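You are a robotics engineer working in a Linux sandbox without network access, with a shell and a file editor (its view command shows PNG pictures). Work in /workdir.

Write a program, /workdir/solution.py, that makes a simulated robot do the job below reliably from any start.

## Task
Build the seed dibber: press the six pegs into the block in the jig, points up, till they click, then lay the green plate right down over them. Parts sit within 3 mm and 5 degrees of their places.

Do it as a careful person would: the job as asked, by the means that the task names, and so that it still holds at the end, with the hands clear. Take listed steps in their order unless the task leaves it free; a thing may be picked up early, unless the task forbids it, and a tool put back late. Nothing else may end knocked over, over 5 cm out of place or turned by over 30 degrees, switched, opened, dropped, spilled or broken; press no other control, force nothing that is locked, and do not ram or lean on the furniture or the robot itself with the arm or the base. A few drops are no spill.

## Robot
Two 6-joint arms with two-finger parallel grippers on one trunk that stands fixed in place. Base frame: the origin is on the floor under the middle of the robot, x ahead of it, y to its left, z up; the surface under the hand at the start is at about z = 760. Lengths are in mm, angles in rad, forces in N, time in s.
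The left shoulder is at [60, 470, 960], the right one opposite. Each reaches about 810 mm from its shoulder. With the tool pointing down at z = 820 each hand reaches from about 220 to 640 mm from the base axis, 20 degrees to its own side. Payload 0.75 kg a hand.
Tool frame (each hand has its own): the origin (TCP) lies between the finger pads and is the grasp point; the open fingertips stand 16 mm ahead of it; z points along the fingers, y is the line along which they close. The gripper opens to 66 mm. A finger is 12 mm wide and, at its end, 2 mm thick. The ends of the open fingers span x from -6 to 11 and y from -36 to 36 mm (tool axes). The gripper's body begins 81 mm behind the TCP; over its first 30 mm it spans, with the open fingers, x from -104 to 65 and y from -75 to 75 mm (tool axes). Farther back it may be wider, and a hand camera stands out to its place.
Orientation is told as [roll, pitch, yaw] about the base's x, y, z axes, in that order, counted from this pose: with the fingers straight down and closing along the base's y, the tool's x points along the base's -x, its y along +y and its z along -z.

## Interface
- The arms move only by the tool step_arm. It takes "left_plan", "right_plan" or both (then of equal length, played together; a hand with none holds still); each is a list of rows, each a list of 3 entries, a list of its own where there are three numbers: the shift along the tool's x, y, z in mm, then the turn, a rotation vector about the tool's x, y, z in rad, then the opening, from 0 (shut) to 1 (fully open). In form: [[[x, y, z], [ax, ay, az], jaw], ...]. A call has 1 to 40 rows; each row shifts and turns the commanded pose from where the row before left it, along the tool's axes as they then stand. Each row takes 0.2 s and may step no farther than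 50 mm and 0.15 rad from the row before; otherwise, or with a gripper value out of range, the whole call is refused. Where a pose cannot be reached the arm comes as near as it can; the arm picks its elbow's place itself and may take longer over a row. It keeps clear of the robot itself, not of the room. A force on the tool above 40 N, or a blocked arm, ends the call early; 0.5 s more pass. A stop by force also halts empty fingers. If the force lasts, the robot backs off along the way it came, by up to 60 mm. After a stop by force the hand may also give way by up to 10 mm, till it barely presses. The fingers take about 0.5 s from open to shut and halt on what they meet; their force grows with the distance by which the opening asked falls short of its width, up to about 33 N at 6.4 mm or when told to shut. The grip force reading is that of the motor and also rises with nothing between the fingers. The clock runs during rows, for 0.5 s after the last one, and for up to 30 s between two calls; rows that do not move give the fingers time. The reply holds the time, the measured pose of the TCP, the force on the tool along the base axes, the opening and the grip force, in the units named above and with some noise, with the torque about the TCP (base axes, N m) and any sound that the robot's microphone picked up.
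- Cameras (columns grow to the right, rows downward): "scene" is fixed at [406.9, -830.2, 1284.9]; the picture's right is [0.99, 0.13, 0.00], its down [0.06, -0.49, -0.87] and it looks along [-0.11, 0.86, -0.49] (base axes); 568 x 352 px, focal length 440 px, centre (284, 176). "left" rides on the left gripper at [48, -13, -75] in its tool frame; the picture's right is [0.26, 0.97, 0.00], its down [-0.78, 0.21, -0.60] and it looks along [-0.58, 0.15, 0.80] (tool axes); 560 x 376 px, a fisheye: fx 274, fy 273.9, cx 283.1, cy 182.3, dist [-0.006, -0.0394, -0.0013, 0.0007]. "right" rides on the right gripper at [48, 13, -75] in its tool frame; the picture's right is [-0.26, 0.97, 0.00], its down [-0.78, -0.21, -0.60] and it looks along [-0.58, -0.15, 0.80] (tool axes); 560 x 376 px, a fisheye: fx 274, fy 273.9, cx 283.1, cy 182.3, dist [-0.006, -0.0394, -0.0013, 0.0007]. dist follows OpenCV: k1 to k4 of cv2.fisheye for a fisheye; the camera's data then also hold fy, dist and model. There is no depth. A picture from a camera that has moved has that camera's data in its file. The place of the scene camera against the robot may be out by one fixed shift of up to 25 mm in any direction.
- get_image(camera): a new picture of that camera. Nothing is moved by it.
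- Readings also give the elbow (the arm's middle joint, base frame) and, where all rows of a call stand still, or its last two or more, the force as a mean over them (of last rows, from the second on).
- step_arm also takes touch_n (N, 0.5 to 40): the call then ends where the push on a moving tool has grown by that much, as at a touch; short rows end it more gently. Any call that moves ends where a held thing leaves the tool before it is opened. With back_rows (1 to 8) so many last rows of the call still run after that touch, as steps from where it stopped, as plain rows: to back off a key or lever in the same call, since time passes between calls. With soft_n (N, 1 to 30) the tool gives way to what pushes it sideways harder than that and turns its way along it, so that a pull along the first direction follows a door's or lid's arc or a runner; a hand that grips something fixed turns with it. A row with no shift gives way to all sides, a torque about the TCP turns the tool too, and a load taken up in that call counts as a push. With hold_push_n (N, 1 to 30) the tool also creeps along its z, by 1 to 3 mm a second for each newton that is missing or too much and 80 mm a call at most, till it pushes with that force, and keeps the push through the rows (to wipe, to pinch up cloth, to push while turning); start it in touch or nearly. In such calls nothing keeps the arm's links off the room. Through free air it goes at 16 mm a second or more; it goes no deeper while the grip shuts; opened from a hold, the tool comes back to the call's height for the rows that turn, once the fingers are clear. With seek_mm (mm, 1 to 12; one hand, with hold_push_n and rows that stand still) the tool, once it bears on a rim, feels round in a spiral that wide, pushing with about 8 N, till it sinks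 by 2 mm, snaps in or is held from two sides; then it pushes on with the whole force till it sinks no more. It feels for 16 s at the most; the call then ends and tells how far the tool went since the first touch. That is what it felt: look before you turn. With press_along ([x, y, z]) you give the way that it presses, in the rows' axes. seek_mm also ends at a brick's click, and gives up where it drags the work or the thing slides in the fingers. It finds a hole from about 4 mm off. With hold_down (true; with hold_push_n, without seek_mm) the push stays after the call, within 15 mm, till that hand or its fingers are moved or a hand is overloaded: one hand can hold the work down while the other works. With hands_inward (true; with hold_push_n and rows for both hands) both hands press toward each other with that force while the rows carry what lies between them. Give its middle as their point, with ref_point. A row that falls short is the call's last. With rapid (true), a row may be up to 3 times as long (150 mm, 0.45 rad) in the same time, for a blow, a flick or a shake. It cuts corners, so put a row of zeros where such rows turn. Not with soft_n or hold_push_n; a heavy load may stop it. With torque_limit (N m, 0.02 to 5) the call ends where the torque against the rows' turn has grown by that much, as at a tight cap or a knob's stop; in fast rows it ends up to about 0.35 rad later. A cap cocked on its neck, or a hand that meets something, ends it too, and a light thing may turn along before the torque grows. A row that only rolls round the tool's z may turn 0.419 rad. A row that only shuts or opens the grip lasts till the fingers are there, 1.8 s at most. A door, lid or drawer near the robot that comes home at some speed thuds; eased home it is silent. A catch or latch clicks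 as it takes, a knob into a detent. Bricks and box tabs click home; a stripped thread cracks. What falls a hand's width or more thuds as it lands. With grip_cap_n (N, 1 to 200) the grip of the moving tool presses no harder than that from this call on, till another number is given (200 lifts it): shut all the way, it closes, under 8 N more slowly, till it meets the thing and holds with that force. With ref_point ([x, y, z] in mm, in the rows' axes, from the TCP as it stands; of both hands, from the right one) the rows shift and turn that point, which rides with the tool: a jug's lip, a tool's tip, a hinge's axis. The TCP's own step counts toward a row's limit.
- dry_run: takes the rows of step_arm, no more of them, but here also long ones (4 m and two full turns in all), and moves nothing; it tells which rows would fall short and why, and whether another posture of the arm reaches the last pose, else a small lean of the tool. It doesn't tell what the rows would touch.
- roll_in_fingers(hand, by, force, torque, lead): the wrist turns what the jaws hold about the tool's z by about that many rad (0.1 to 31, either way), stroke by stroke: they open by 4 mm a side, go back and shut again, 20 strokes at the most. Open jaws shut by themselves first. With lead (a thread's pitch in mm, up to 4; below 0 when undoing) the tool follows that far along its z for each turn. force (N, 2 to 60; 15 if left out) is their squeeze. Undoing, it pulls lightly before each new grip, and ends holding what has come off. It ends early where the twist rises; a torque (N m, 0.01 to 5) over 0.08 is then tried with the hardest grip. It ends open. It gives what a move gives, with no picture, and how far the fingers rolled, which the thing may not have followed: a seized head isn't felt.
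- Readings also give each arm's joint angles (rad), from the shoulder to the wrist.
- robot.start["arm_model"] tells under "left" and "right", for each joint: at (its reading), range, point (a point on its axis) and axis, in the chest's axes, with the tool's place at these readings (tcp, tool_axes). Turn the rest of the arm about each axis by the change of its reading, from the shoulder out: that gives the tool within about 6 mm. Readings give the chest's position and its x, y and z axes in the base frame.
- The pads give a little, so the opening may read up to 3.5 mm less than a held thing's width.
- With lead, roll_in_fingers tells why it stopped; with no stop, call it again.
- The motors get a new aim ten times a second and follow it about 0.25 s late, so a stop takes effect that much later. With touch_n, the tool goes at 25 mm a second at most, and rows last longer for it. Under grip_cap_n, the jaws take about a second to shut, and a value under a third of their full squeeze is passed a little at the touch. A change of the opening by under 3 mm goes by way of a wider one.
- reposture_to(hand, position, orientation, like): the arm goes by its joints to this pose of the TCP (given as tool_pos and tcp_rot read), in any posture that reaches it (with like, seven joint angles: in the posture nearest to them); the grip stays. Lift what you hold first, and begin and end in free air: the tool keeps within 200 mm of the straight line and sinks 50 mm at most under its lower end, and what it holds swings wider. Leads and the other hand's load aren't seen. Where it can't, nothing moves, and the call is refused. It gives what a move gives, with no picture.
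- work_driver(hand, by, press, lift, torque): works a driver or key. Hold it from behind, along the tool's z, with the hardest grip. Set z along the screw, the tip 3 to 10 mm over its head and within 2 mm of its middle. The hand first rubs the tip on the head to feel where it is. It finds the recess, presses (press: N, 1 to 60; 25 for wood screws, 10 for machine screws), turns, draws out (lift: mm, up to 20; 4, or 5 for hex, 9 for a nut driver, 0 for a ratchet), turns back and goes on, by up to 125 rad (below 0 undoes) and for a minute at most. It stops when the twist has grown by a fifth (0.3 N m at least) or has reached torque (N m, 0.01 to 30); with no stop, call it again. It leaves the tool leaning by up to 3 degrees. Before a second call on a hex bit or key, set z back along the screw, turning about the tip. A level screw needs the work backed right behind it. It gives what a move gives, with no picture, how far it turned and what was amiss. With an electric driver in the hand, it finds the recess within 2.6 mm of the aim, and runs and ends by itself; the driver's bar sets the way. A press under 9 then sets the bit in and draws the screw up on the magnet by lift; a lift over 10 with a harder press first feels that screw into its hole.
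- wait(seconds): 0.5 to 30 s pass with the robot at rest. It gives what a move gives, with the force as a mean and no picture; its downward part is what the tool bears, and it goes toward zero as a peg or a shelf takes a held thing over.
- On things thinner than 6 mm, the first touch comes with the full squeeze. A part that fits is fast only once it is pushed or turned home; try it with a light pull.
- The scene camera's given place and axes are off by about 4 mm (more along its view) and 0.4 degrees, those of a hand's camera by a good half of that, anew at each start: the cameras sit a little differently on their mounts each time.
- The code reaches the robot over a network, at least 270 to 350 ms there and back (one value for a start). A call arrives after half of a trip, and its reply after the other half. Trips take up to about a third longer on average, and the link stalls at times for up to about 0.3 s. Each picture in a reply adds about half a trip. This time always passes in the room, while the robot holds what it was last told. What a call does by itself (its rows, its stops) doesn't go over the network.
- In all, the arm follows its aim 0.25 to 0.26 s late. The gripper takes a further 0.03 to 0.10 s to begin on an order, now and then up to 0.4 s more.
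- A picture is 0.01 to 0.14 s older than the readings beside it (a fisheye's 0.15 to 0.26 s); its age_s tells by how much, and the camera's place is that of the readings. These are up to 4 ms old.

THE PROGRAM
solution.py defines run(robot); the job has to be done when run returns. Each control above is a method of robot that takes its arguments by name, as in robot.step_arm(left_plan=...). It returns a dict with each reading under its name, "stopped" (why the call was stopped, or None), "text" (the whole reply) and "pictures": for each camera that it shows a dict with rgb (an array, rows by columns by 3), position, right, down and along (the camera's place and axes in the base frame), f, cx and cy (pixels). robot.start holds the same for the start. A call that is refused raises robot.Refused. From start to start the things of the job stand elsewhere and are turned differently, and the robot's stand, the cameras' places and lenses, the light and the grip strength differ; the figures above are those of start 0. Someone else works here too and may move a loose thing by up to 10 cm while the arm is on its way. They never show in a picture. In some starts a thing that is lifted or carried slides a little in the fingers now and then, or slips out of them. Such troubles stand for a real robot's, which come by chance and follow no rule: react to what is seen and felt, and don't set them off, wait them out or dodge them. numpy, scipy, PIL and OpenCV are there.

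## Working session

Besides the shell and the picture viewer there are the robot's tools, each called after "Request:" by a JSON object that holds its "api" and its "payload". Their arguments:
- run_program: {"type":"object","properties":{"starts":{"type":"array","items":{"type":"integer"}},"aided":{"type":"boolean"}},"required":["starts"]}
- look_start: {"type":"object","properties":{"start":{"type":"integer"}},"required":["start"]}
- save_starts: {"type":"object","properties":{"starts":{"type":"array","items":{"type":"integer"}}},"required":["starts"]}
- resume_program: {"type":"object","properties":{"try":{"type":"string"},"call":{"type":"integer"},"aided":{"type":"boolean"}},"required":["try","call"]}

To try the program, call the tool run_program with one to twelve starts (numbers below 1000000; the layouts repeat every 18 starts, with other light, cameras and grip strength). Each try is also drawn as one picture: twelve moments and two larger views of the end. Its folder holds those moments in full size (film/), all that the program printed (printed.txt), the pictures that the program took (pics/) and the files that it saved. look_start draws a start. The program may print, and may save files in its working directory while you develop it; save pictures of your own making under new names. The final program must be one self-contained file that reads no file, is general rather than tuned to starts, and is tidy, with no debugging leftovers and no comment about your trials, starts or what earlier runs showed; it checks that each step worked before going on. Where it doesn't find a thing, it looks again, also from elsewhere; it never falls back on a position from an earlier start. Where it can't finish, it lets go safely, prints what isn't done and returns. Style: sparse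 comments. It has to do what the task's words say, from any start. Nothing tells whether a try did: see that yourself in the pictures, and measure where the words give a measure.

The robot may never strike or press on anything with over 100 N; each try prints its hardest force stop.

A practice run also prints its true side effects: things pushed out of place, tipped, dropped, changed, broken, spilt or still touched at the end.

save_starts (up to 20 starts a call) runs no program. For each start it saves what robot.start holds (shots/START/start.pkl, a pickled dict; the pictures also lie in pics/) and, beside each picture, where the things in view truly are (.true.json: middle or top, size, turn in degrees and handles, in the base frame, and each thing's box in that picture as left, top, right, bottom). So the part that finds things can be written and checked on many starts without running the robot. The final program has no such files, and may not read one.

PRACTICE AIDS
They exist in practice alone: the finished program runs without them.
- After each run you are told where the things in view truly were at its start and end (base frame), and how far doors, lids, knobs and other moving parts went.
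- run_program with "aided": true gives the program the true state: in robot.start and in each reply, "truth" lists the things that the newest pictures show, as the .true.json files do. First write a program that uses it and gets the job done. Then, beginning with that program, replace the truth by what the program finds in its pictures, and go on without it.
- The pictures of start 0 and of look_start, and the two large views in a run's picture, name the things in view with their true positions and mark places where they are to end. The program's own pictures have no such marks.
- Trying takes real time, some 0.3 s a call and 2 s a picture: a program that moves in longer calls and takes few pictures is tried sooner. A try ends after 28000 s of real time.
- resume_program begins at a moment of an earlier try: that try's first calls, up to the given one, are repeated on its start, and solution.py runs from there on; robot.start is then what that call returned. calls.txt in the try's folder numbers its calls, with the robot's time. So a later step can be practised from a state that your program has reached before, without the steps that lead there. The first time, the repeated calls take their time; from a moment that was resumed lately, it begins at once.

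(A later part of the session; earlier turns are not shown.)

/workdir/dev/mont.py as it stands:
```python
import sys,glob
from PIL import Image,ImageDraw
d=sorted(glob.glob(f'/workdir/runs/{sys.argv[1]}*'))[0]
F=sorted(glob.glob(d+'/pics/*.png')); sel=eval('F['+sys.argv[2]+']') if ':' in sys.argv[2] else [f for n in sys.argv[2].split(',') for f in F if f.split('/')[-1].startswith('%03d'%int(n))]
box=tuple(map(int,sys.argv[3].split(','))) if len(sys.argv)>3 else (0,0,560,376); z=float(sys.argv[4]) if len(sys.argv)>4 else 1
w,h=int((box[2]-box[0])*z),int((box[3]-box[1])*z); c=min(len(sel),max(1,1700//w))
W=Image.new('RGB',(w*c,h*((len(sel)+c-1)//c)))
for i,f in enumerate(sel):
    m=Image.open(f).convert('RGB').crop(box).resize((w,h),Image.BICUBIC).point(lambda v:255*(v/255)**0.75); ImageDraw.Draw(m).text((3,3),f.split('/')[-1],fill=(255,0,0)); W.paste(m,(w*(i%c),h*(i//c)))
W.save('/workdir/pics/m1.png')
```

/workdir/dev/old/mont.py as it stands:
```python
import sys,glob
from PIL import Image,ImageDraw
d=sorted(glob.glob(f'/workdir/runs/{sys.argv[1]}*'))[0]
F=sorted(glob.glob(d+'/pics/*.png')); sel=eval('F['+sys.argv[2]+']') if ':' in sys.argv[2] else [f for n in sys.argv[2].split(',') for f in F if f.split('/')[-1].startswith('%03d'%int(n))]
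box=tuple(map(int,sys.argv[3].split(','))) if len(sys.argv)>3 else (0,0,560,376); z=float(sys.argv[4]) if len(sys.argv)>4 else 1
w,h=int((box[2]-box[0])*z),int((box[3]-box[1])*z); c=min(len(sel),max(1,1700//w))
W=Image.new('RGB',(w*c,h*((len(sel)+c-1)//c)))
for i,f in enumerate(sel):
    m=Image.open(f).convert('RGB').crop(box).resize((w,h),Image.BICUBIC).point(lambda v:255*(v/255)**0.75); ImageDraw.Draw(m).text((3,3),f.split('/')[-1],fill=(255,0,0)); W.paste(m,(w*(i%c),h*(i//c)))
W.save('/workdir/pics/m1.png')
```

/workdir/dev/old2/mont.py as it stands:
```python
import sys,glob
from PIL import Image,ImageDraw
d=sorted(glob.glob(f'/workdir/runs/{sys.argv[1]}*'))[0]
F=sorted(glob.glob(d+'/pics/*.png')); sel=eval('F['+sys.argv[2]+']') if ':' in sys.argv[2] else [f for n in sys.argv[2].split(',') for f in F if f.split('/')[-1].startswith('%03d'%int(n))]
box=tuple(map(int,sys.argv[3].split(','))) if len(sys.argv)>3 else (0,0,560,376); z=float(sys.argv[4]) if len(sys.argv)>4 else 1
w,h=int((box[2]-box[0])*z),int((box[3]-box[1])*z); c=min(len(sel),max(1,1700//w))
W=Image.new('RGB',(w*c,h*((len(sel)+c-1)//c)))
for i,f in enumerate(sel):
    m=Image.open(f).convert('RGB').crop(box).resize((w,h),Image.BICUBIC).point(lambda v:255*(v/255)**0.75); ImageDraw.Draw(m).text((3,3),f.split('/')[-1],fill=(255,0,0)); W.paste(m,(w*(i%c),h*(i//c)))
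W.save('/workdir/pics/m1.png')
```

Request:
{"api": "run_program", "payload": {"starts": [60,61,62,63,64,65,66,67,68,69,70,71]}}

```text
start 60: the program ran to its end; ended at 391 s after 177 calls; force stops 0; side effects: none; picture: runs/030_start60/film.png
truly, at the start (base frame, mm): depth plate middle [296.0, -320.0, 783.0], turned -64.0 degrees; dibber peg middle [300.0, 99.0, 800.0], turned -93.0 degrees; dibber peg middle [342.0, 97.0, 800.0], turned -93.0 degrees; dibber peg middle [493.0, 51.0, 786.0], turned -83.0 degrees; dibber peg middle [298.0, 57.0, 800.0], turned -93.0 degrees; dibber peg middle [365.0, -61.0, 786.0], turned -126.0 degrees; dibber peg middle [456.0, -7.0, 768.0], turned 18.0 degrees; peg rack middle [341.0, 76.0, 773.0], turned -93.0 degrees; dibber block middle [415.0, -150.0, 778.0], turned -90.0 degrees; plate rest middle [296.0, -320.0, 769.0], turned -64.0 degrees; mount board card middle [565.0, 90.0, 761.0], turned -87.0 degrees; rubber stamp middle [550.0, -200.0, 799.0], turned -90.0 degrees; ink pad lid middle [555.0, -33.0, 762.0], turned to 180.0 degrees (shut 0.0, open 180.0); ink pad middle [555.0, -107.0, 766.0], turned 0.0 degrees; blunt pencil middle [580.0, -328.0, 763.0], turned -86.0 degrees; blunt pencil middle [610.0, -328.0, 763.0], turned -93.0 degrees
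truly, at the end (base frame, mm): depth plate middle [415.0, -150.0, 795.0], turned -90.0 degrees; dibber peg middle [433.0, -151.0, 805.0], turned -137.0 degrees; dibber peg middle [433.0, -190.0, 804.0], turned -147.0 degrees; dibber peg middle [397.0, -110.0, 805.0], turned -128.0 degrees; dibber peg middle [397.0, -151.0, 804.0], turned -104.0 degrees; dibber peg middle [398.0, -191.0, 804.0], turned -156.0 degrees; dibber peg middle [433.0, -110.0, 805.0], turned -123.0 degrees; plate rest middle [296.0, -320.0, 769.0], turned -64.0 degrees; sharpener crank middle [600.0, -549.0, 818.0], turned to 0.0 degrees (shut 0.0, open 360.0); shavings tray middle [600.0, -470.0, 790.0], turned -90.0 degrees; blunt pencil middle [580.0, -328.0, 763.0], turned -86.0 degrees; blunt pencil middle [610.0, -328.0, 763.0], turned -93.0 degrees; dibber block middle [415.0, -150.0, 778.0], turned -90.0 degrees; rubber stamp middle [550.0, -200.0, 799.0], turned -90.0 degrees
truly, parts that move: ink pad lid turns from 0 (shut) to 180 (open) degrees: 180 at the start, 180 to 180 on the way, 180 at the end; front left nail slides from 0 (shut) to 20 (open) mm: 0 at the start, 0 to 0 on the way, 0 at the end; front right nail slides from 0 (shut) to 20 (open) mm: 0 at the start, 0 to 0 on the way, 0 at the end; sharpener crank turns from 0 (shut) to 360 (open) degrees: 0 at the start, 0 to 0 on the way, 0 at the end
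The dibber is built.

start 61: the program ran to its end; ended at 407 s after 189 calls; force stops 0; side effects: none; picture: runs/030_start61/film.png
truly, at the start (base frame, mm): depth plate middle [403.0, -350.0, 783.0], turned -89.0 degrees; dibber peg middle [331.0, 146.0, 786.0], turned 93.0 degrees; dibber peg middle [380.0, 111.0, 800.0], turned -90.0 degrees; dibber peg middle [422.0, 111.0, 800.0], turned -90.0 degrees; dibber peg middle [278.0, 34.0, 786.0], turned 8.0 degrees; dibber peg middle [402.0, 25.0, 786.0], turned -62.0 degrees; dibber peg middle [474.0, 49.0, 786.0], turned 80.0 degrees; dibber block middle [415.0, -100.0, 778.0], turned -90.0 degrees; peg rack middle [380.0, 90.0, 773.0], turned -90.0 degrees; plate rest middle [403.0, -350.0, 769.0], turned -89.0 degrees; rubber stamp middle [550.0, -150.0, 799.0], turned -90.0 degrees; blunt pencil middle [580.0, -278.0, 763.0], turned -86.0 degrees; ink pad middle [555.0, -57.0, 766.0], turned 0.0 degrees; blunt pencil middle [610.0, -278.0, 763.0], turned -93.0 degrees; front right nail middle [680.0, -181.0, 829.0], slid to 0.0 (shut 0.0, open 20.0); ink pad lid middle [555.0, 17.0, 762.0], turned to 180.0 degrees (shut 0.0, open 180.0)
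truly, at the end (base frame, mm): depth plate middle [416.0, -101.0, 795.0], turned -90.0 degrees; dibber peg middle [397.0, -60.0, 804.0], turned 123.0 degrees; dibber peg middle [433.0, -101.0, 804.0], turned -71.0 degrees; dibber peg middle [433.0, -60.0, 804.0], turned -91.0 degrees; dibber peg middle [433.0, -141.0, 804.0], turned -10.0 degrees; dibber peg middle [397.0, -141.0, 804.0], turned -77.0 degrees; dibber peg middle [397.0, -100.0, 804.0], turned 84.0 degrees; plate rest middle [403.0, -350.0, 769.0], turned -89.0 degrees; sharpener crank middle [600.0, -499.0, 818.0], turned to 0.0 degrees (shut 0.0, open 360.0); shavings tray middle [600.0, -420.0, 790.0], turned -90.0 degrees; blunt pencil middle [580.0, -278.0, 763.0], turned -86.0 degrees; blunt pencil middle [610.0, -278.0, 763.0], turned -93.0 degrees
truly, parts that move: front right nail slides from 0 (shut) to 20 (open) mm: 0 at the start, 0 to 0 on the way, 0 at the end; ink pad lid turns from 0 (shut) to 180 (open) degrees: 180 at the start, 180 to 180 on the way, 180 at the end; front left nail slides from 0 (shut) to 20 (open) mm: 0 at the start, 0 to 0 on the way, 0 at the end; sharpener crank turns from 0 (shut) to 360 (open) degrees: 0 at the start, 0 to 0 on the way, 0 at the end; kitchen scale tare button slides from 0 (shut) to 2 (open) mm: -0 at the start, -0 to -0 on the way, -0 at the end
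The dibber is built.

start 62: the program ran to its end; ended at 357 s after 162 calls; force stops 0; side effects: none; picture: runs/030_start62/film.png
truly, at the start (base frame, mm): depth plate middle [381.0, -350.0, 783.0], turned -80.0 degrees; dibber peg middle [291.0, 100.0, 786.0], turned -164.0 degrees; dibber peg middle [413.0, 151.0, 800.0], turned -105.0 degrees; dibber peg middle [453.0, 140.0, 800.0], turned -105.0 degrees; dibber peg middle [259.0, 19.0, 786.0], turned 176.0 degrees; dibber peg middle [405.0, 79.0, 786.0], turned -169.0 degrees; dibber peg middle [441.0, -1.0, 786.0], turned 97.0 degrees; peg rack middle [407.0, 131.0, 773.0], turned -105.0 degrees; plate rest middle [381.0, -350.0, 769.0], turned -80.0 degrees; dibber block middle [415.0, -100.0, 778.0], turned -90.0 degrees; rubber stamp middle [550.0, -150.0, 799.0], turned -90.0 degrees; ink pad lid middle [555.0, 17.0, 762.0], turned to 180.0 degrees (shut 0.0, open 180.0); mount board card middle [565.0, 140.0, 761.0], turned -87.0 degrees; blunt pencil middle [580.0, -278.0, 763.0], turned -86.0 degrees; ink pad middle [555.0, -57.0, 766.0], turned 0.0 degrees; blunt pencil middle [610.0, -278.0, 763.0], turned -93.0 degrees
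truly, at the end (base frame, mm): depth plate middle [414.0, -101.0, 795.0], turned -89.0 degrees; dibber peg middle [396.0, -101.0, 804.0], turned 149.0 degrees; dibber peg middle [396.0, -61.0, 804.0], turned -151.0 degrees; dibber peg middle [432.0, -61.0, 805.0], turned -151.0 degrees; dibber peg middle [433.0, -101.0, 804.0], turned 128.0 degrees; dibber peg middle [397.0, -141.0, 804.0], turned 118.0 degrees; dibber peg middle [433.0, -141.0, 805.0], turned 99.0 degrees; plate rest middle [380.0, -350.0, 769.0], turned -80.0 degrees; sharpener crank middle [600.0, -499.0, 818.0], turned to 0.0 degrees (shut 0.0, open 360.0); shavings tray middle [600.0, -420.0, 790.0], turned -90.0 degrees; blunt pencil middle [580.0, -278.0, 763.0], turned -86.0 degrees; blunt pencil middle [610.0, -278.0, 763.0], turned -93.0 degrees; peg rack middle [407.0, 131.0, 773.0], turned -105.0 degrees
truly, parts that move: ink pad lid turns from 0 (shut) to 180 (open) degrees: 180 at the start, 180 to 180 on the way, 180 at the end; sharpener crank turns from 0 (shut) to 360 (open) degrees: 0 at the start, 0 to 0 on the way, 0 at the end; front left nail slides from 0 (shut) to 20 (open) mm: 0 at the start, 0 to 0 on the way, 0 at the end; front right nail slides from 0 (shut) to 20 (open) mm: 0 at the start, 0 to 0 on the way, 0 at the end
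The dibber is built.

start 63: the program ran to its end; ended at 373 s after 166 calls; force stops 0; side effects: none; picture: runs/030_start63/film.png
truly, at the start (base frame, mm): depth plate middle [451.0, -284.0, 783.0], turned -91.0 degrees; dibber peg middle [295.0, 191.0, 786.0], turned -114.0 degrees; dibber peg middle [358.0, 199.0, 786.0], turned 94.0 degrees; dibber peg middle [455.0, 215.0, 786.0], turned 42.0 degrees; dibber peg middle [324.0, 58.0, 786.0], turned -166.0 degrees; dibber peg middle [365.0, 88.0, 786.0], turned -73.0 degrees; dibber peg middle [438.0, 76.0, 786.0], turned -77.0 degrees; peg rack middle [380.0, 140.0, 773.0], turned -90.0 degrees; dibber block middle [415.0, -50.0, 778.0], turned -90.0 degrees; plate rest middle [451.0, -284.0, 769.0], turned -91.0 degrees; rubber stamp middle [550.0, -100.0, 799.0], turned -90.0 degrees; ink pad lid middle [555.0, 67.0, 762.0], turned to 180.0 degrees (shut 0.0, open 180.0); mount board card middle [565.0, 190.0, 761.0], turned -87.0 degrees; ink pad middle [555.0, -7.0, 766.0], turned 0.0 degrees; blunt pencil middle [580.0, -228.0, 763.0], turned -86.0 degrees; front left nail middle [680.0, 111.0, 829.0], slid to 0.0 (shut 0.0, open 20.0)
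truly, at the end (base frame, mm): depth plate middle [415.0, -51.0, 795.0], turned -90.0 degrees; dibber peg middle [396.0, -11.0, 804.0], turned -118.0 degrees; dibber peg middle [433.0, -10.0, 804.0], turned 124.0 degrees; dibber peg middle [397.0, -51.0, 804.0], turned -3.0 degrees; dibber peg middle [433.0, -91.0, 804.0], turned 178.0 degrees; dibber peg middle [397.0, -91.0, 804.0], turned -137.0 degrees; dibber peg middle [433.0, -50.0, 805.0], turned -73.0 degrees; sharpener crank middle [600.0, -449.0, 818.0], turned to 0.0 degrees (shut 0.0, open 360.0); plate rest middle [451.0, -284.0, 769.0], turned -91.0 degrees; shavings tray middle [600.0, -370.0, 790.0], turned -90.0 degrees; peg rack middle [380.0, 140.0, 773.0], turned -90.0 degrees; blunt pencil middle [580.0, -228.0, 763.0], turned -86.0 degrees
truly, parts that move: ink pad lid turns from 0 (shut) to 180 (open) degrees: 180 at the start, 180 to 180 on the way, 180 at the end; front left nail slides from 0 (shut) to 20 (open) mm: 0 at the start, 0 to 0 on the way, 0 at the end; front right nail slides from 0 (shut) to 20 (open) mm: 0 at the start, 0 to 0 on the way, 0 at the end; back left nail slides from 0 (shut) to 20 (open) mm: 0 at the start, 0 to 0 on the way, 0 at the end; sharpener crank turns from 0 (shut) to 360 (open) degrees: 0 at the start, 0 to 0 on the way, 0 at the end; kitchen scale tare button slides from 0 (shut) to 2 (open) mm: -0 at the start, -0 to -0 on the way, -0 at the end
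The dibber is built.

start 64: the program ran to its end; ended at 337 s after 161 calls; force stops 0; side effects: none; picture: runs/030_start64/film.png
truly, at the start (base frame, mm): depth plate middle [306.0, -295.0, 783.0], turned -112.0 degrees; dibber peg middle [333.0, 155.0, 786.0], turned 88.0 degrees; dibber peg middle [365.0, 153.0, 786.0], turned 115.0 degrees; dibber peg middle [460.0, 134.0, 786.0], turned 89.0 degrees; dibber peg middle [291.0, 74.0, 786.0], turned -11.0 degrees; dibber peg middle [369.0, 19.0, 786.0], turned 138.0 degrees; dibber peg middle [471.0, 19.0, 786.0], turned -67.0 degrees; peg rack middle [380.0, 90.0, 773.0], turned -90.0 degrees; dibber block middle [415.0, -100.0, 778.0], turned -90.0 degrees; plate rest middle [306.0, -295.0, 769.0], turned -112.0 degrees; mount board card middle [565.0, 140.0, 761.0], turned -87.0 degrees; ink pad lid middle [555.0, 17.0, 762.0], turned to 180.0 degrees (shut 0.0, open 180.0); rubber stamp middle [550.0, -150.0, 799.0], turned -90.0 degrees; ink pad middle [555.0, -57.0, 766.0], turned 0.0 degrees; blunt pencil middle [580.0, -278.0, 763.0], turned -86.0 degrees; front bottom slat middle [680.0, -60.0, 813.0], turned -90.0 degrees
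truly, at the end (base frame, mm): depth plate middle [416.0, -99.0, 795.0], turned -90.0 degrees; dibber peg middle [398.0, -59.0, 804.0], turned 42.0 degrees; dibber peg middle [397.0, -99.0, 804.0], turned -169.0 degrees; dibber peg middle [434.0, -59.0, 804.0], turned 29.0 degrees; dibber peg middle [398.0, -139.0, 804.0], turned -37.0 degrees; dibber peg middle [434.0, -139.0, 804.0], turned 124.0 degrees; dibber peg middle [434.0, -99.0, 804.0], turned -51.0 degrees; plate rest middle [306.0, -295.0, 769.0], turned -112.0 degrees; sharpener crank middle [600.0, -499.0, 818.0], turned to 0.0 degrees (shut 0.0, open 360.0); shavings tray middle [600.0, -420.0, 790.0], turned -90.0 degrees; blunt pencil middle [580.0, -278.0, 763.0], turned -86.0 degrees; blunt pencil middle [610.0, -278.0, 763.0], turned -93.0 degrees
truly, parts that move: ink pad lid turns from 0 (shut) to 180 (open) degrees: 180 at the start, 180 to 180 on the way, 180 at the end; front left nail slides from 0 (shut) to 20 (open) mm: 0 at the start, 0 to 0 on the way, 0 at the end; front right nail slides from 0 (shut) to 20 (open) mm: 0 at the start, 0 to 0 on the way, 0 at the end; sharpener crank turns from 0 (shut) to 360 (open) degrees: 0 at the start, 0 to 0 on the way, 0 at the end
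The dibber is built.

start 65: the program ran to its end; ended at 337 s after 158 calls; force stops 0; side effects: none; picture: runs/030_start65/film.png
truly, at the start (base frame, mm): depth plate middle [313.0, -223.0, 783.0], turned -103.0 degrees; dibber peg middle [243.0, 92.0, 786.0], turned 72.0 degrees; dibber peg middle [376.0, 120.0, 800.0], turned -79.0 degrees; dibber peg middle [418.0, 128.0, 800.0], turned -79.0 degrees; dibber peg middle [331.0, 14.0, 786.0], turned -96.0 degrees; dibber peg middle [358.0, -24.0, 786.0], turned 30.0 degrees; dibber peg middle [414.0, 17.0, 786.0], turned 84.0 degrees; peg rack middle [380.0, 99.0, 773.0], turned -79.0 degrees; plate rest middle [313.0, -223.0, 769.0], turned -103.0 degrees; dibber block middle [415.0, -100.0, 778.0], turned -90.0 degrees; mount board card middle [565.0, 140.0, 761.0], turned -87.0 degrees; ink pad lid middle [555.0, 17.0, 762.0], turned to 180.0 degrees (shut 0.0, open 180.0); rubber stamp middle [550.0, -150.0, 799.0], turned -90.0 degrees; ink pad middle [555.0, -57.0, 766.0], turned 0.0 degrees; blunt pencil middle [580.0, -278.0, 763.0], turned -86.0 degrees
truly, at the end (base frame, mm): depth plate middle [415.0, -100.0, 795.0], turned -90.0 degrees; dibber peg middle [397.0, -140.0, 804.0], turned 30.0 degrees; dibber peg middle [397.0, -59.0, 804.0], turned -66.0 degrees; dibber peg middle [434.0, -59.0, 804.0], turned -67.0 degrees; dibber peg middle [433.0, -100.0, 804.0], turned -110.0 degrees; dibber peg middle [433.0, -140.0, 805.0], turned 60.0 degrees; dibber peg middle [397.0, -100.0, 804.0], turned 68.0 degrees; sharpener crank middle [600.0, -499.0, 818.0], turned to 0.0 degrees (shut 0.0, open 360.0); shavings tray middle [600.0, -420.0, 790.0], turned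 -90.0 degrees; plate rest middle [313.0, -224.0, 769.0], turned -103.0 degrees; blunt pencil middle [580.0, -278.0, 763.0], turned -86.0 degrees; blunt pencil middle [610.0, -278.0, 763.0], turned -93.0 degrees
truly, parts that move: ink pad lid turns from 0 (shut) to 180 (open) degrees: 180 at the start, 180 to 180 on the way, 180 at the end; front left nail slides from 0 (shut) to 20 (open) mm: 0 at the start, 0 to 0 on the way, 0 at the end; front right nail slides from 0 (shut) to 20 (open) mm: 0 at the start, 0 to 0 on the way, 0 at the end; sharpener crank turns from 0 (shut) to 360 (open) degrees: 0 at the start, 0 to 0 on the way, 0 at the end
The dibber is built.

start 66: the program ran to its end; ended at 392 s after 174 calls; force stops 0; side effects: none; picture: runs/030_start66/film.png
truly, at the start (base frame, mm): depth plate middle [480.0, -272.0, 783.0], turned -101.0 degrees; dibber peg middle [306.0, 145.0, 786.0], turned -16.0 degrees; dibber peg middle [397.0, 135.0, 800.0], turned -92.0 degrees; dibber peg middle [439.0, 133.0, 800.0], turned -92.0 degrees; dibber peg middle [279.0, 83.0, 786.0], turned 134.0 degrees; dibber peg middle [360.0, -3.0, 786.0], turned 21.0 degrees; dibber peg middle [446.0, 25.0, 786.0], turned 159.0 degrees; peg rack middle [396.0, 114.0, 773.0], turned -92.0 degrees; dibber block middle [415.0, -100.0, 778.0], turned -90.0 degrees; mount board card middle [565.0, 140.0, 761.0], turned -87.0 degrees; ink pad lid middle [555.0, 17.0, 762.0], turned to 180.0 degrees (shut 0.0, open 180.0); ink pad middle [555.0, -57.0, 766.0], turned 0.0 degrees; rubber stamp middle [550.0, -150.0, 799.0], turned -90.0 degrees; plate rest middle [480.0, -272.0, 769.0], turned -101.0 degrees
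truly, at the end (base frame, mm): depth plate middle [414.0, -99.0, 795.0], turned -89.0 degrees; dibber peg middle [396.0, -99.0, 804.0], turned 87.0 degrees; dibber peg middle [432.0, -59.0, 804.0], turned -156.0 degrees; dibber peg middle [396.0, -59.0, 804.0], turned -108.0 degrees; dibber peg middle [397.0, -140.0, 805.0], turned 102.0 degrees; dibber peg middle [433.0, -99.0, 805.0], turned 10.0 degrees; dibber peg middle [433.0, -139.0, 805.0], turned 147.0 degrees; sharpener crank middle [600.0, -499.0, 818.0], turned to 0.0 degrees (shut 0.0, open 360.0); shavings tray middle [600.0, -420.0, 790.0], turned -90.0 degrees; plate rest middle [480.0, -272.0, 769.0], turned -101.0 degrees; scribbled paper sheet middle [619.0, 416.0, 760.0], its own corners [[539.0, 516.0, 760.0], [551.0, 307.0, 760.0], [699.0, 315.0, 760.0], [687.0, 525.0, 760.0]], 100% lying open; blunt pencil middle [580.0, -278.0, 763.0], turned -86.0 degrees; blunt pencil middle [610.0, -278.0, 763.0], turned -93.0 degrees
truly, parts that move: ink pad lid turns from 0 (shut) to 180 (open) degrees: 180 at the start, 180 to 180 on the way, 180 at the end; front left nail slides from 0 (shut) to 20 (open) mm: 0 at the start, 0 to 0 on the way, 0 at the end; back left nail slides from 0 (shut) to 20 (open) mm: 0 at the start, 0 to 0 on the way, 0 at the end; front right nail slides from 0 (shut) to 20 (open) mm: 0 at the start, 0 to 0 on the way, 0 at the end; sharpener crank turns from 0 (shut) to 360 (open) degrees: 0 at the start, 0 to 0 on the way, 0 at the end
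The dibber is built.

start 67: the program ran to its end; ended at 344 s after 157 calls; force stops 0; side effects: none; picture: runs/030_start67/film.png
truly, at the start (base frame, mm): depth plate middle [351.0, -366.0, 783.0], turned -110.0 degrees; dibber peg middle [355.0, 59.0, 786.0], turned 45.0 degrees; dibber peg middle [430.0, 11.0, 800.0], turned -90.0 degrees; dibber peg middle [460.0, 56.0, 786.0], turned 138.0 degrees; dibber peg middle [304.0, -38.0, 786.0], turned 52.0 degrees; dibber peg middle [405.0, -91.0, 786.0], turned 172.0 degrees; dibber peg middle [506.0, -12.0, 786.0], turned 41.0 degrees; plate rest middle [351.0, -366.0, 769.0], turned -110.0 degrees; dibber block middle [465.0, -200.0, 778.0], turned -90.0 degrees; rubber stamp middle [600.0, -250.0, 799.0], turned -90.0 degrees; peg rack middle [430.0, -10.0, 773.0], turned -90.0 degrees; blunt pencil middle [630.0, -378.0, 763.0], turned -86.0 degrees; blunt pencil middle [660.0, -378.0, 763.0], turned -93.0 degrees; front right nail middle [730.0, -281.0, 829.0], slid to 0.0 (shut 0.0, open 20.0); shavings tray middle [650.0, -520.0, 790.0], turned -90.0 degrees; ink pad middle [605.0, -157.0, 766.0], turned 0.0 degrees
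truly, at the end (base frame, mm): depth plate middle [465.0, -199.0, 795.0], turned -90.0 degrees; dibber peg middle [483.0, -240.0, 804.0], turned 16.0 degrees; dibber peg middle [447.0, -240.0, 804.0], turned -105.0 degrees; dibber peg middle [447.0, -160.0, 804.0], turned 78.0 degrees; dibber peg middle [483.0, -200.0, 805.0], turned -9.0 degrees; dibber peg middle [483.0, -160.0, 804.0], turned 156.0 degrees; dibber peg middle [448.0, -200.0, 804.0], turned -79.0 degrees; plate rest middle [351.0, -366.0, 769.0], turned -110.0 degrees; sharpener crank middle [650.0, -599.0, 818.0], turned to 0.0 degrees (shut 0.0, open 360.0); shavings tray middle [650.0, -520.0, 790.0], turned -90.0 degrees; dibber block middle [466.0, -199.0, 778.0], turned -90.0 degrees; blunt pencil middle [630.0, -378.0, 763.0], turned -86.0 degrees; blunt pencil middle [660.0, -378.0, 763.0], turned -93.0 degrees; rubber stamp middle [600.0, -250.0, 799.0], turned -90.0 degrees
truly, parts that move: front right nail slides from 0 (shut) to 20 (open) mm: 0 at the start, 0 to 0 on the way, 0 at the end; ink pad lid turns from 0 (shut) to 180 (open) degrees: 180 at the start, 180 to 180 on the way, 180 at the end; front left nail slides from 0 (shut) to 20 (open) mm: 0 at the start, 0 to 0 on the way, 0 at the end; paper drawer slides from 0 (shut) to 330 (open) mm: 0 at the start, 0 to 0 on the way, 0 at the end; sharpener crank turns from 0 (shut) to 360 (open) degrees: 0 at the start, 0 to 0 on the way, 0 at the end
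The dibber is built.

start 68: the program ran to its end; ended at 380 s after 173 calls; force stops 0; side effects: none; picture: runs/030_start68/film.png
truly, at the start (base frame, mm): depth plate middle [299.0, -279.0, 783.0], turned -93.0 degrees; dibber peg middle [294.0, 4.0, 786.0], turned 173.0 degrees; dibber peg middle [334.0, 71.0, 786.0], turned -36.0 degrees; dibber peg middle [385.0, 105.0, 767.0], turned -167.0 degrees; dibber peg middle [326.0, -7.0, 800.0], turned -79.0 degrees; dibber peg middle [355.0, -58.0, 786.0], turned -28.0 degrees; dibber peg middle [451.0, -19.0, 786.0], turned -84.0 degrees; peg rack middle [363.0, 21.0, 773.0], turned -79.0 degrees; plate rest middle [299.0, -279.0, 769.0], turned -93.0 degrees; dibber block middle [415.0, -150.0, 778.0], turned -90.0 degrees; rubber stamp middle [550.0, -200.0, 799.0], turned -90.0 degrees; blunt pencil middle [580.0, -328.0, 763.0], turned -86.0 degrees; mount board card middle [565.0, 90.0, 761.0], turned -87.0 degrees; blunt pencil middle [610.0, -328.0, 763.0], turned -93.0 degrees; ink pad lid middle [555.0, -33.0, 762.0], turned to 180.0 degrees (shut 0.0, open 180.0); shavings tray middle [600.0, -470.0, 790.0], turned -90.0 degrees
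truly, at the end (base frame, mm): depth plate middle [415.0, -150.0, 795.0], turned -90.0 degrees; dibber peg middle [397.0, -150.0, 804.0], turned -146.0 degrees; dibber peg middle [434.0, -149.0, 804.0], turned 81.0 degrees; dibber peg middle [433.0, -109.0, 804.0], turned -10.0 degrees; dibber peg middle [433.0, -190.0, 805.0], turned -71.0 degrees; dibber peg middle [398.0, -190.0, 804.0], turned -39.0 degrees; dibber peg middle [397.0, -110.0, 804.0], turned -55.0 degrees; plate rest middle [299.0, -279.0, 769.0], turned -93.0 degrees; sharpener crank middle [600.0, -549.0, 818.0], turned to 0.0 degrees (shut 0.0, open 360.0); blunt pencil middle [580.0, -328.0, 763.0], turned -86.0 degrees; blunt pencil middle [610.0, -328.0, 763.0], turned -93.0 degrees; dibber block middle [416.0, -149.0, 778.0], turned -90.0 degrees; rubber stamp middle [550.0, -200.0, 799.0], turned -90.0 degrees
truly, parts that move: ink pad lid turns from 0 (shut) to 180 (open) degrees: 180 at the start, 180 to 180 on the way, 180 at the end; front left nail slides from 0 (shut) to 20 (open) mm: 0 at the start, 0 to 0 on the way, 0 at the end; front right nail slides from 0 (shut) to 20 (open) mm: 0 at the start, 0 to 0 on the way, 0 at the end; back left nail slides from 0 (shut) to 20 (open) mm: 0 at the start, 0 to 0 on the way, 0 at the end; sharpener crank turns from 0 (shut) to 360 (open) degrees: 0 at the start, 0 to 0 on the way, 0 at the end
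The dibber is built.

start 69: the program ran to its end; ended at 300 s after 138 calls; force stops 0; side effects: none; picture: runs/030_start69/film.png
truly, at the start (base frame, mm): depth plate middle [459.0, -306.0, 783.0], turned -78.0 degrees; dibber peg middle [305.0, 142.0, 786.0], turned 157.0 degrees; dibber peg middle [425.0, 163.0, 786.0], turned -35.0 degrees; dibber peg middle [461.0, 199.0, 786.0], turned -61.0 degrees; dibber peg middle [296.0, 90.0, 786.0], turned 180.0 degrees; dibber peg middle [348.0, 124.0, 786.0], turned 167.0 degrees; dibber peg middle [507.0, 30.0, 800.0], turned -95.0 degrees; peg rack middle [467.0, 54.0, 773.0], turned -95.0 degrees; dibber block middle [465.0, -100.0, 778.0], turned -90.0 degrees; plate rest middle [459.0, -306.0, 769.0], turned -78.0 degrees; rubber stamp middle [600.0, -150.0, 799.0], turned -90.0 degrees; mount board card middle [615.0, 140.0, 761.0], turned -87.0 degrees; ink pad lid middle [605.0, 17.0, 762.0], turned to 180.0 degrees (shut 0.0, open 180.0); ink pad middle [605.0, -57.0, 766.0], turned 0.0 degrees; blunt pencil middle [630.0, -278.0, 763.0], turned -86.0 degrees; blunt pencil middle [660.0, -278.0, 763.0], turned -93.0 degrees
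truly, at the end (base frame, mm): depth plate middle [459.0, -306.0, 783.0], turned -78.0 degrees; dibber peg middle [481.0, -141.0, 805.0], turned 78.0 degrees; dibber peg middle [425.0, 163.0, 786.0], turned -35.0 degrees; dibber peg middle [461.0, 199.0, 786.0], turned -61.0 degrees; dibber peg middle [446.0, -141.0, 804.0], turned 133.0 degrees; dibber peg middle [482.0, -101.0, 804.0], turned 117.0 degrees; dibber peg middle [485.0, 14.0, 794.0], turned -60.0 degrees; plate rest middle [459.0, -306.0, 769.0], turned -78.0 degrees; sharpener crank middle [650.0, -499.0, 818.0], turned to 0.0 degrees (shut 0.0, open 360.0); shavings tray middle [650.0, -420.0, 790.0], turned -90.0 degrees; blunt pencil middle [630.0, -278.0, 763.0], turned -86.0 degrees
truly, parts that move: ink pad lid turns from 0 (shut) to 180 (open) degrees: 180 at the start, 180 to 180 on the way, 180 at the end; front left nail slides from 0 (shut) to 20 (open) mm: 0 at the start, 0 to 0 on the way, 0 at the end; front right nail slides from 0 (shut) to 20 (open) mm: 0 at the start, 0 to 0 on the way, 0 at the end; paper drawer slides from 0 (shut) to 330 (open) mm: 0 at the start, 0 to 0 on the way, 0 at the end; sharpener crank turns from 0 (shut) to 360 (open) degrees: 0 at the start, 0 to 0 on the way, 0 at the end
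Setback: the peg has turned in the fingers
Setback: a peg is out of reach
Setback: a peg is out of reach
Setback: a peg is out of reach
Setback: a peg is out of reach
Setback: a peg is out of reach
Setback: a peg is out of reach
Setback: a peg is out of reach
Setback: a peg is out of reach
Setback: a peg is out of reach
Setback: a peg is out of reach
Setback: a peg is out of reach
Setback: a peg is out of reach
Setback: a peg is out of reach
Not done: 3 peg(s) not in the block; the plate is not laid

start 70: the program ran to its end; ended at 605 s after 287 calls; force stops 0; side effects: none; picture: runs/030_start70/film.png
truly, at the start (base frame, mm): depth plate middle [377.0, -321.0, 783.0], turned -124.0 degrees; dibber peg middle [252.0, 142.0, 786.0], turned -169.0 degrees; dibber peg middle [393.0, 155.0, 786.0], turned -63.0 degrees; dibber peg middle [418.0, 208.0, 786.0], turned 146.0 degrees; dibber peg middle [286.0, 102.0, 786.0], turned 148.0 degrees; dibber peg middle [398.0, 45.0, 800.0], turned -94.0 degrees; dibber peg middle [440.0, 42.0, 800.0], turned -94.0 degrees; dibber block middle [415.0, -100.0, 778.0], turned -90.0 degrees; plate rest middle [377.0, -321.0, 769.0], turned -124.0 degrees; peg rack middle [399.0, 66.0, 773.0], turned -94.0 degrees; rubber stamp middle [550.0, -150.0, 799.0], turned -90.0 degrees; blunt pencil middle [580.0, -278.0, 763.0], turned -86.0 degrees; ink pad middle [555.0, -57.0, 766.0], turned 0.0 degrees; blunt pencil middle [610.0, -278.0, 763.0], turned -93.0 degrees; mount board card middle [565.0, 140.0, 761.0], turned -87.0 degrees; front right nail middle [680.0, -181.0, 829.0], slid to 0.0 (shut 0.0, open 20.0)
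truly, at the end (base frame, mm): depth plate middle [415.0, -100.0, 795.0], turned -89.0 degrees; dibber peg middle [397.0, -99.0, 804.0], turned -68.0 degrees; dibber peg middle [432.0, -59.0, 804.0], turned -31.0 degrees; dibber peg middle [396.0, -59.0, 804.0], turned 158.0 degrees; dibber peg middle [397.0, -140.0, 804.0], turned 103.0 degrees; dibber peg middle [433.0, -99.0, 805.0], turned -103.0 degrees; dibber peg middle [433.0, -139.0, 805.0], turned -133.0 degrees; plate rest middle [377.0, -321.0, 769.0], turned -124.0 degrees; sharpener crank middle [600.0, -499.0, 818.0], turned to 0.0 degrees (shut 0.0, open 360.0); shavings tray middle [600.0, -420.0, 790.0], turned -90.0 degrees; blunt pencil middle [580.0, -278.0, 763.0], turned -86.0 degrees; blunt pencil middle [610.0, -278.0, 763.0], turned -93.0 degrees
truly, parts that move: front right nail slides from 0 (shut) to 20 (open) mm: 0 at the start, 0 to 0 on the way, 0 at the end; sharpener crank turns from 0 (shut) to 360 (open) degrees: 0 at the start, 0 to 0 on the way, 0 at the end; ink pad lid turns from 0 (shut) to 180 (open) degrees: 180 at the start, 180 to 180 on the way, 180 at the end; front left nail slides from 0 (shut) to 20 (open) mm: 0 at the start, 0 to 0 on the way, 0 at the end
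The dibber is built.

start 71: the program ran to its end; ended at 424 s after 200 calls; force stops 0; side effects: none; picture: runs/030_start71/film.png
truly, at the start (base frame, mm): depth plate middle [296.0, -283.0, 783.0], turned -103.0 degrees; dibber peg middle [334.0, 204.0, 786.0], turned -174.0 degrees; dibber peg middle [395.0, 160.0, 786.0], turned -48.0 degrees; dibber peg middle [434.0, 196.0, 786.0], turned -145.0 degrees; dibber peg middle [278.0, 90.0, 786.0], turned 62.0 degrees; dibber peg middle [406.0, 42.0, 800.0], turned -82.0 degrees; dibber peg middle [448.0, 48.0, 800.0], turned -82.0 degrees; peg rack middle [403.0, 63.0, 773.0], turned -82.0 degrees; dibber block middle [415.0, -100.0, 778.0], turned -90.0 degrees; plate rest middle [296.0, -283.0, 769.0], turned -103.0 degrees; rubber stamp middle [550.0, -150.0, 799.0], turned -90.0 degrees; mount board card middle [565.0, 140.0, 761.0], turned -87.0 degrees; ink pad lid middle [555.0, 17.0, 762.0], turned to 180.0 degrees (shut 0.0, open 180.0); ink pad middle [555.0, -57.0, 766.0], turned 0.0 degrees; blunt pencil middle [580.0, -278.0, 763.0], turned -86.0 degrees; blunt pencil middle [610.0, -278.0, 763.0], turned -93.0 degrees
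truly, at the end (base frame, mm): depth plate middle [414.0, -100.0, 795.0], turned -90.0 degrees; dibber peg middle [396.0, -99.0, 804.0], turned 65.0 degrees; dibber peg middle [432.0, -59.0, 804.0], turned -114.0 degrees; dibber peg middle [396.0, -59.0, 805.0], turned 174.0 degrees; dibber peg middle [396.0, -140.0, 805.0], turned 34.0 degrees; dibber peg middle [432.0, -100.0, 804.0], turned -100.0 degrees; dibber peg middle [432.0, -140.0, 805.0], turned -69.0 degrees; sharpener crank middle [600.0, -499.0, 818.0], turned to 0.0 degrees (shut 0.0, open 360.0); plate rest middle [296.0, -283.0, 769.0], turned -103.0 degrees; shavings tray middle [600.0, -420.0, 790.0], turned -90.0 degrees; blunt pencil middle [580.0, -278.0, 763.0], turned -86.0 degrees; blunt pencil middle [610.0, -278.0, 763.0], turned -93.0 degrees
truly, parts that move: ink pad lid turns from 0 (shut) to 180 (open) degrees: 180 at the start, 180 to 180 on the way, 180 at the end; front left nail slides from 0 (shut) to 20 (open) mm: 0 at the start, 0 to 0 on the way, 0 at the end; front right nail slides from 0 (shut) to 20 (open) mm: 0 at the start, 0 to 0 on the way, 0 at the end; sharpener crank turns from 0 (shut) to 360 (open) degrees: 0 at the start, 0 to 0 on the way, 0 at the end
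Setback: the right arm was stopped: stopped in row 8 (right hand): the held thing left the tool; the commanded pose is now the measured one
The dibber is built.
```

```bash
cd /workdir/dev; cp ../solution.py final_030.py; sed -n '88,138p' ../runs/030_start69/calls.txt | awk '{printf "%s %s %s; ",$1,$2,$4}'; ls ../runs/030_start69/pics/*.png | tail -8; python3 mont.py 030_start69 -6:
```

```text
88 195.9 get_image; 89 197.6 step_arm; 90 199.1 step_arm; 91 201.4 step_arm; 92 203.5 step_arm; 93 203.9 get_image; 94 206.9 step_arm; 95 208.4 step_arm; 96 210.3 step_arm; 97 212.2 step_arm; 98 214.1 step_arm; 99 215.4 step_arm; 100 217.0 step_arm; 101 219.1 step_arm; 102 221.6 step_arm; 103 222.0 get_image; 104 225.6 step_arm; 105 226.0 get_image; 106 227.7 step_arm; 107 230.2 step_arm; 108 233.1 step_arm; 109 235.2 step_arm; 110 235.5 get_image; 111 238.6 step_arm; 112 241.5 step_arm; 113 243.3 step_arm; 114 245.2 step_arm; 115 245.7 get_image; 116 247.8 step_arm; 117 249.9 step_arm; 118 252.2 step_arm; 119 254.5 step_arm; 120 256.7 step_arm; 121 258.9 step_arm; 122 261.1 step_arm; 123 263.3 step_arm; 124 265.5 step_arm; 125 267.7 step_arm; 126 269.9 step_arm; 127 272.0 step_arm; 128 274.2 step_arm; 129 276.5 step_arm; 130 278.6 step_arm; 131 281.8 step_arm; 132 285.1 step_arm; 133 287.5 step_arm; 134 290.0 step_arm; 135 291.3 step_arm; 136 292.8 step_arm; 137 294.9 step_arm; 138 300.1 step_arm; ../runs/030_start69/pics/099_right.png
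../runs/030_start69/pics/105_right.png
../runs/030_start69/pics/112_right.png
../runs/030_start69/pics/118_right.png
../runs/030_start69/pics/130_right.png
../runs/030_start69/pics/132_right.png
../runs/030_start69/pics/138_right.png
../runs/030_start69/pics/143_right.png
```

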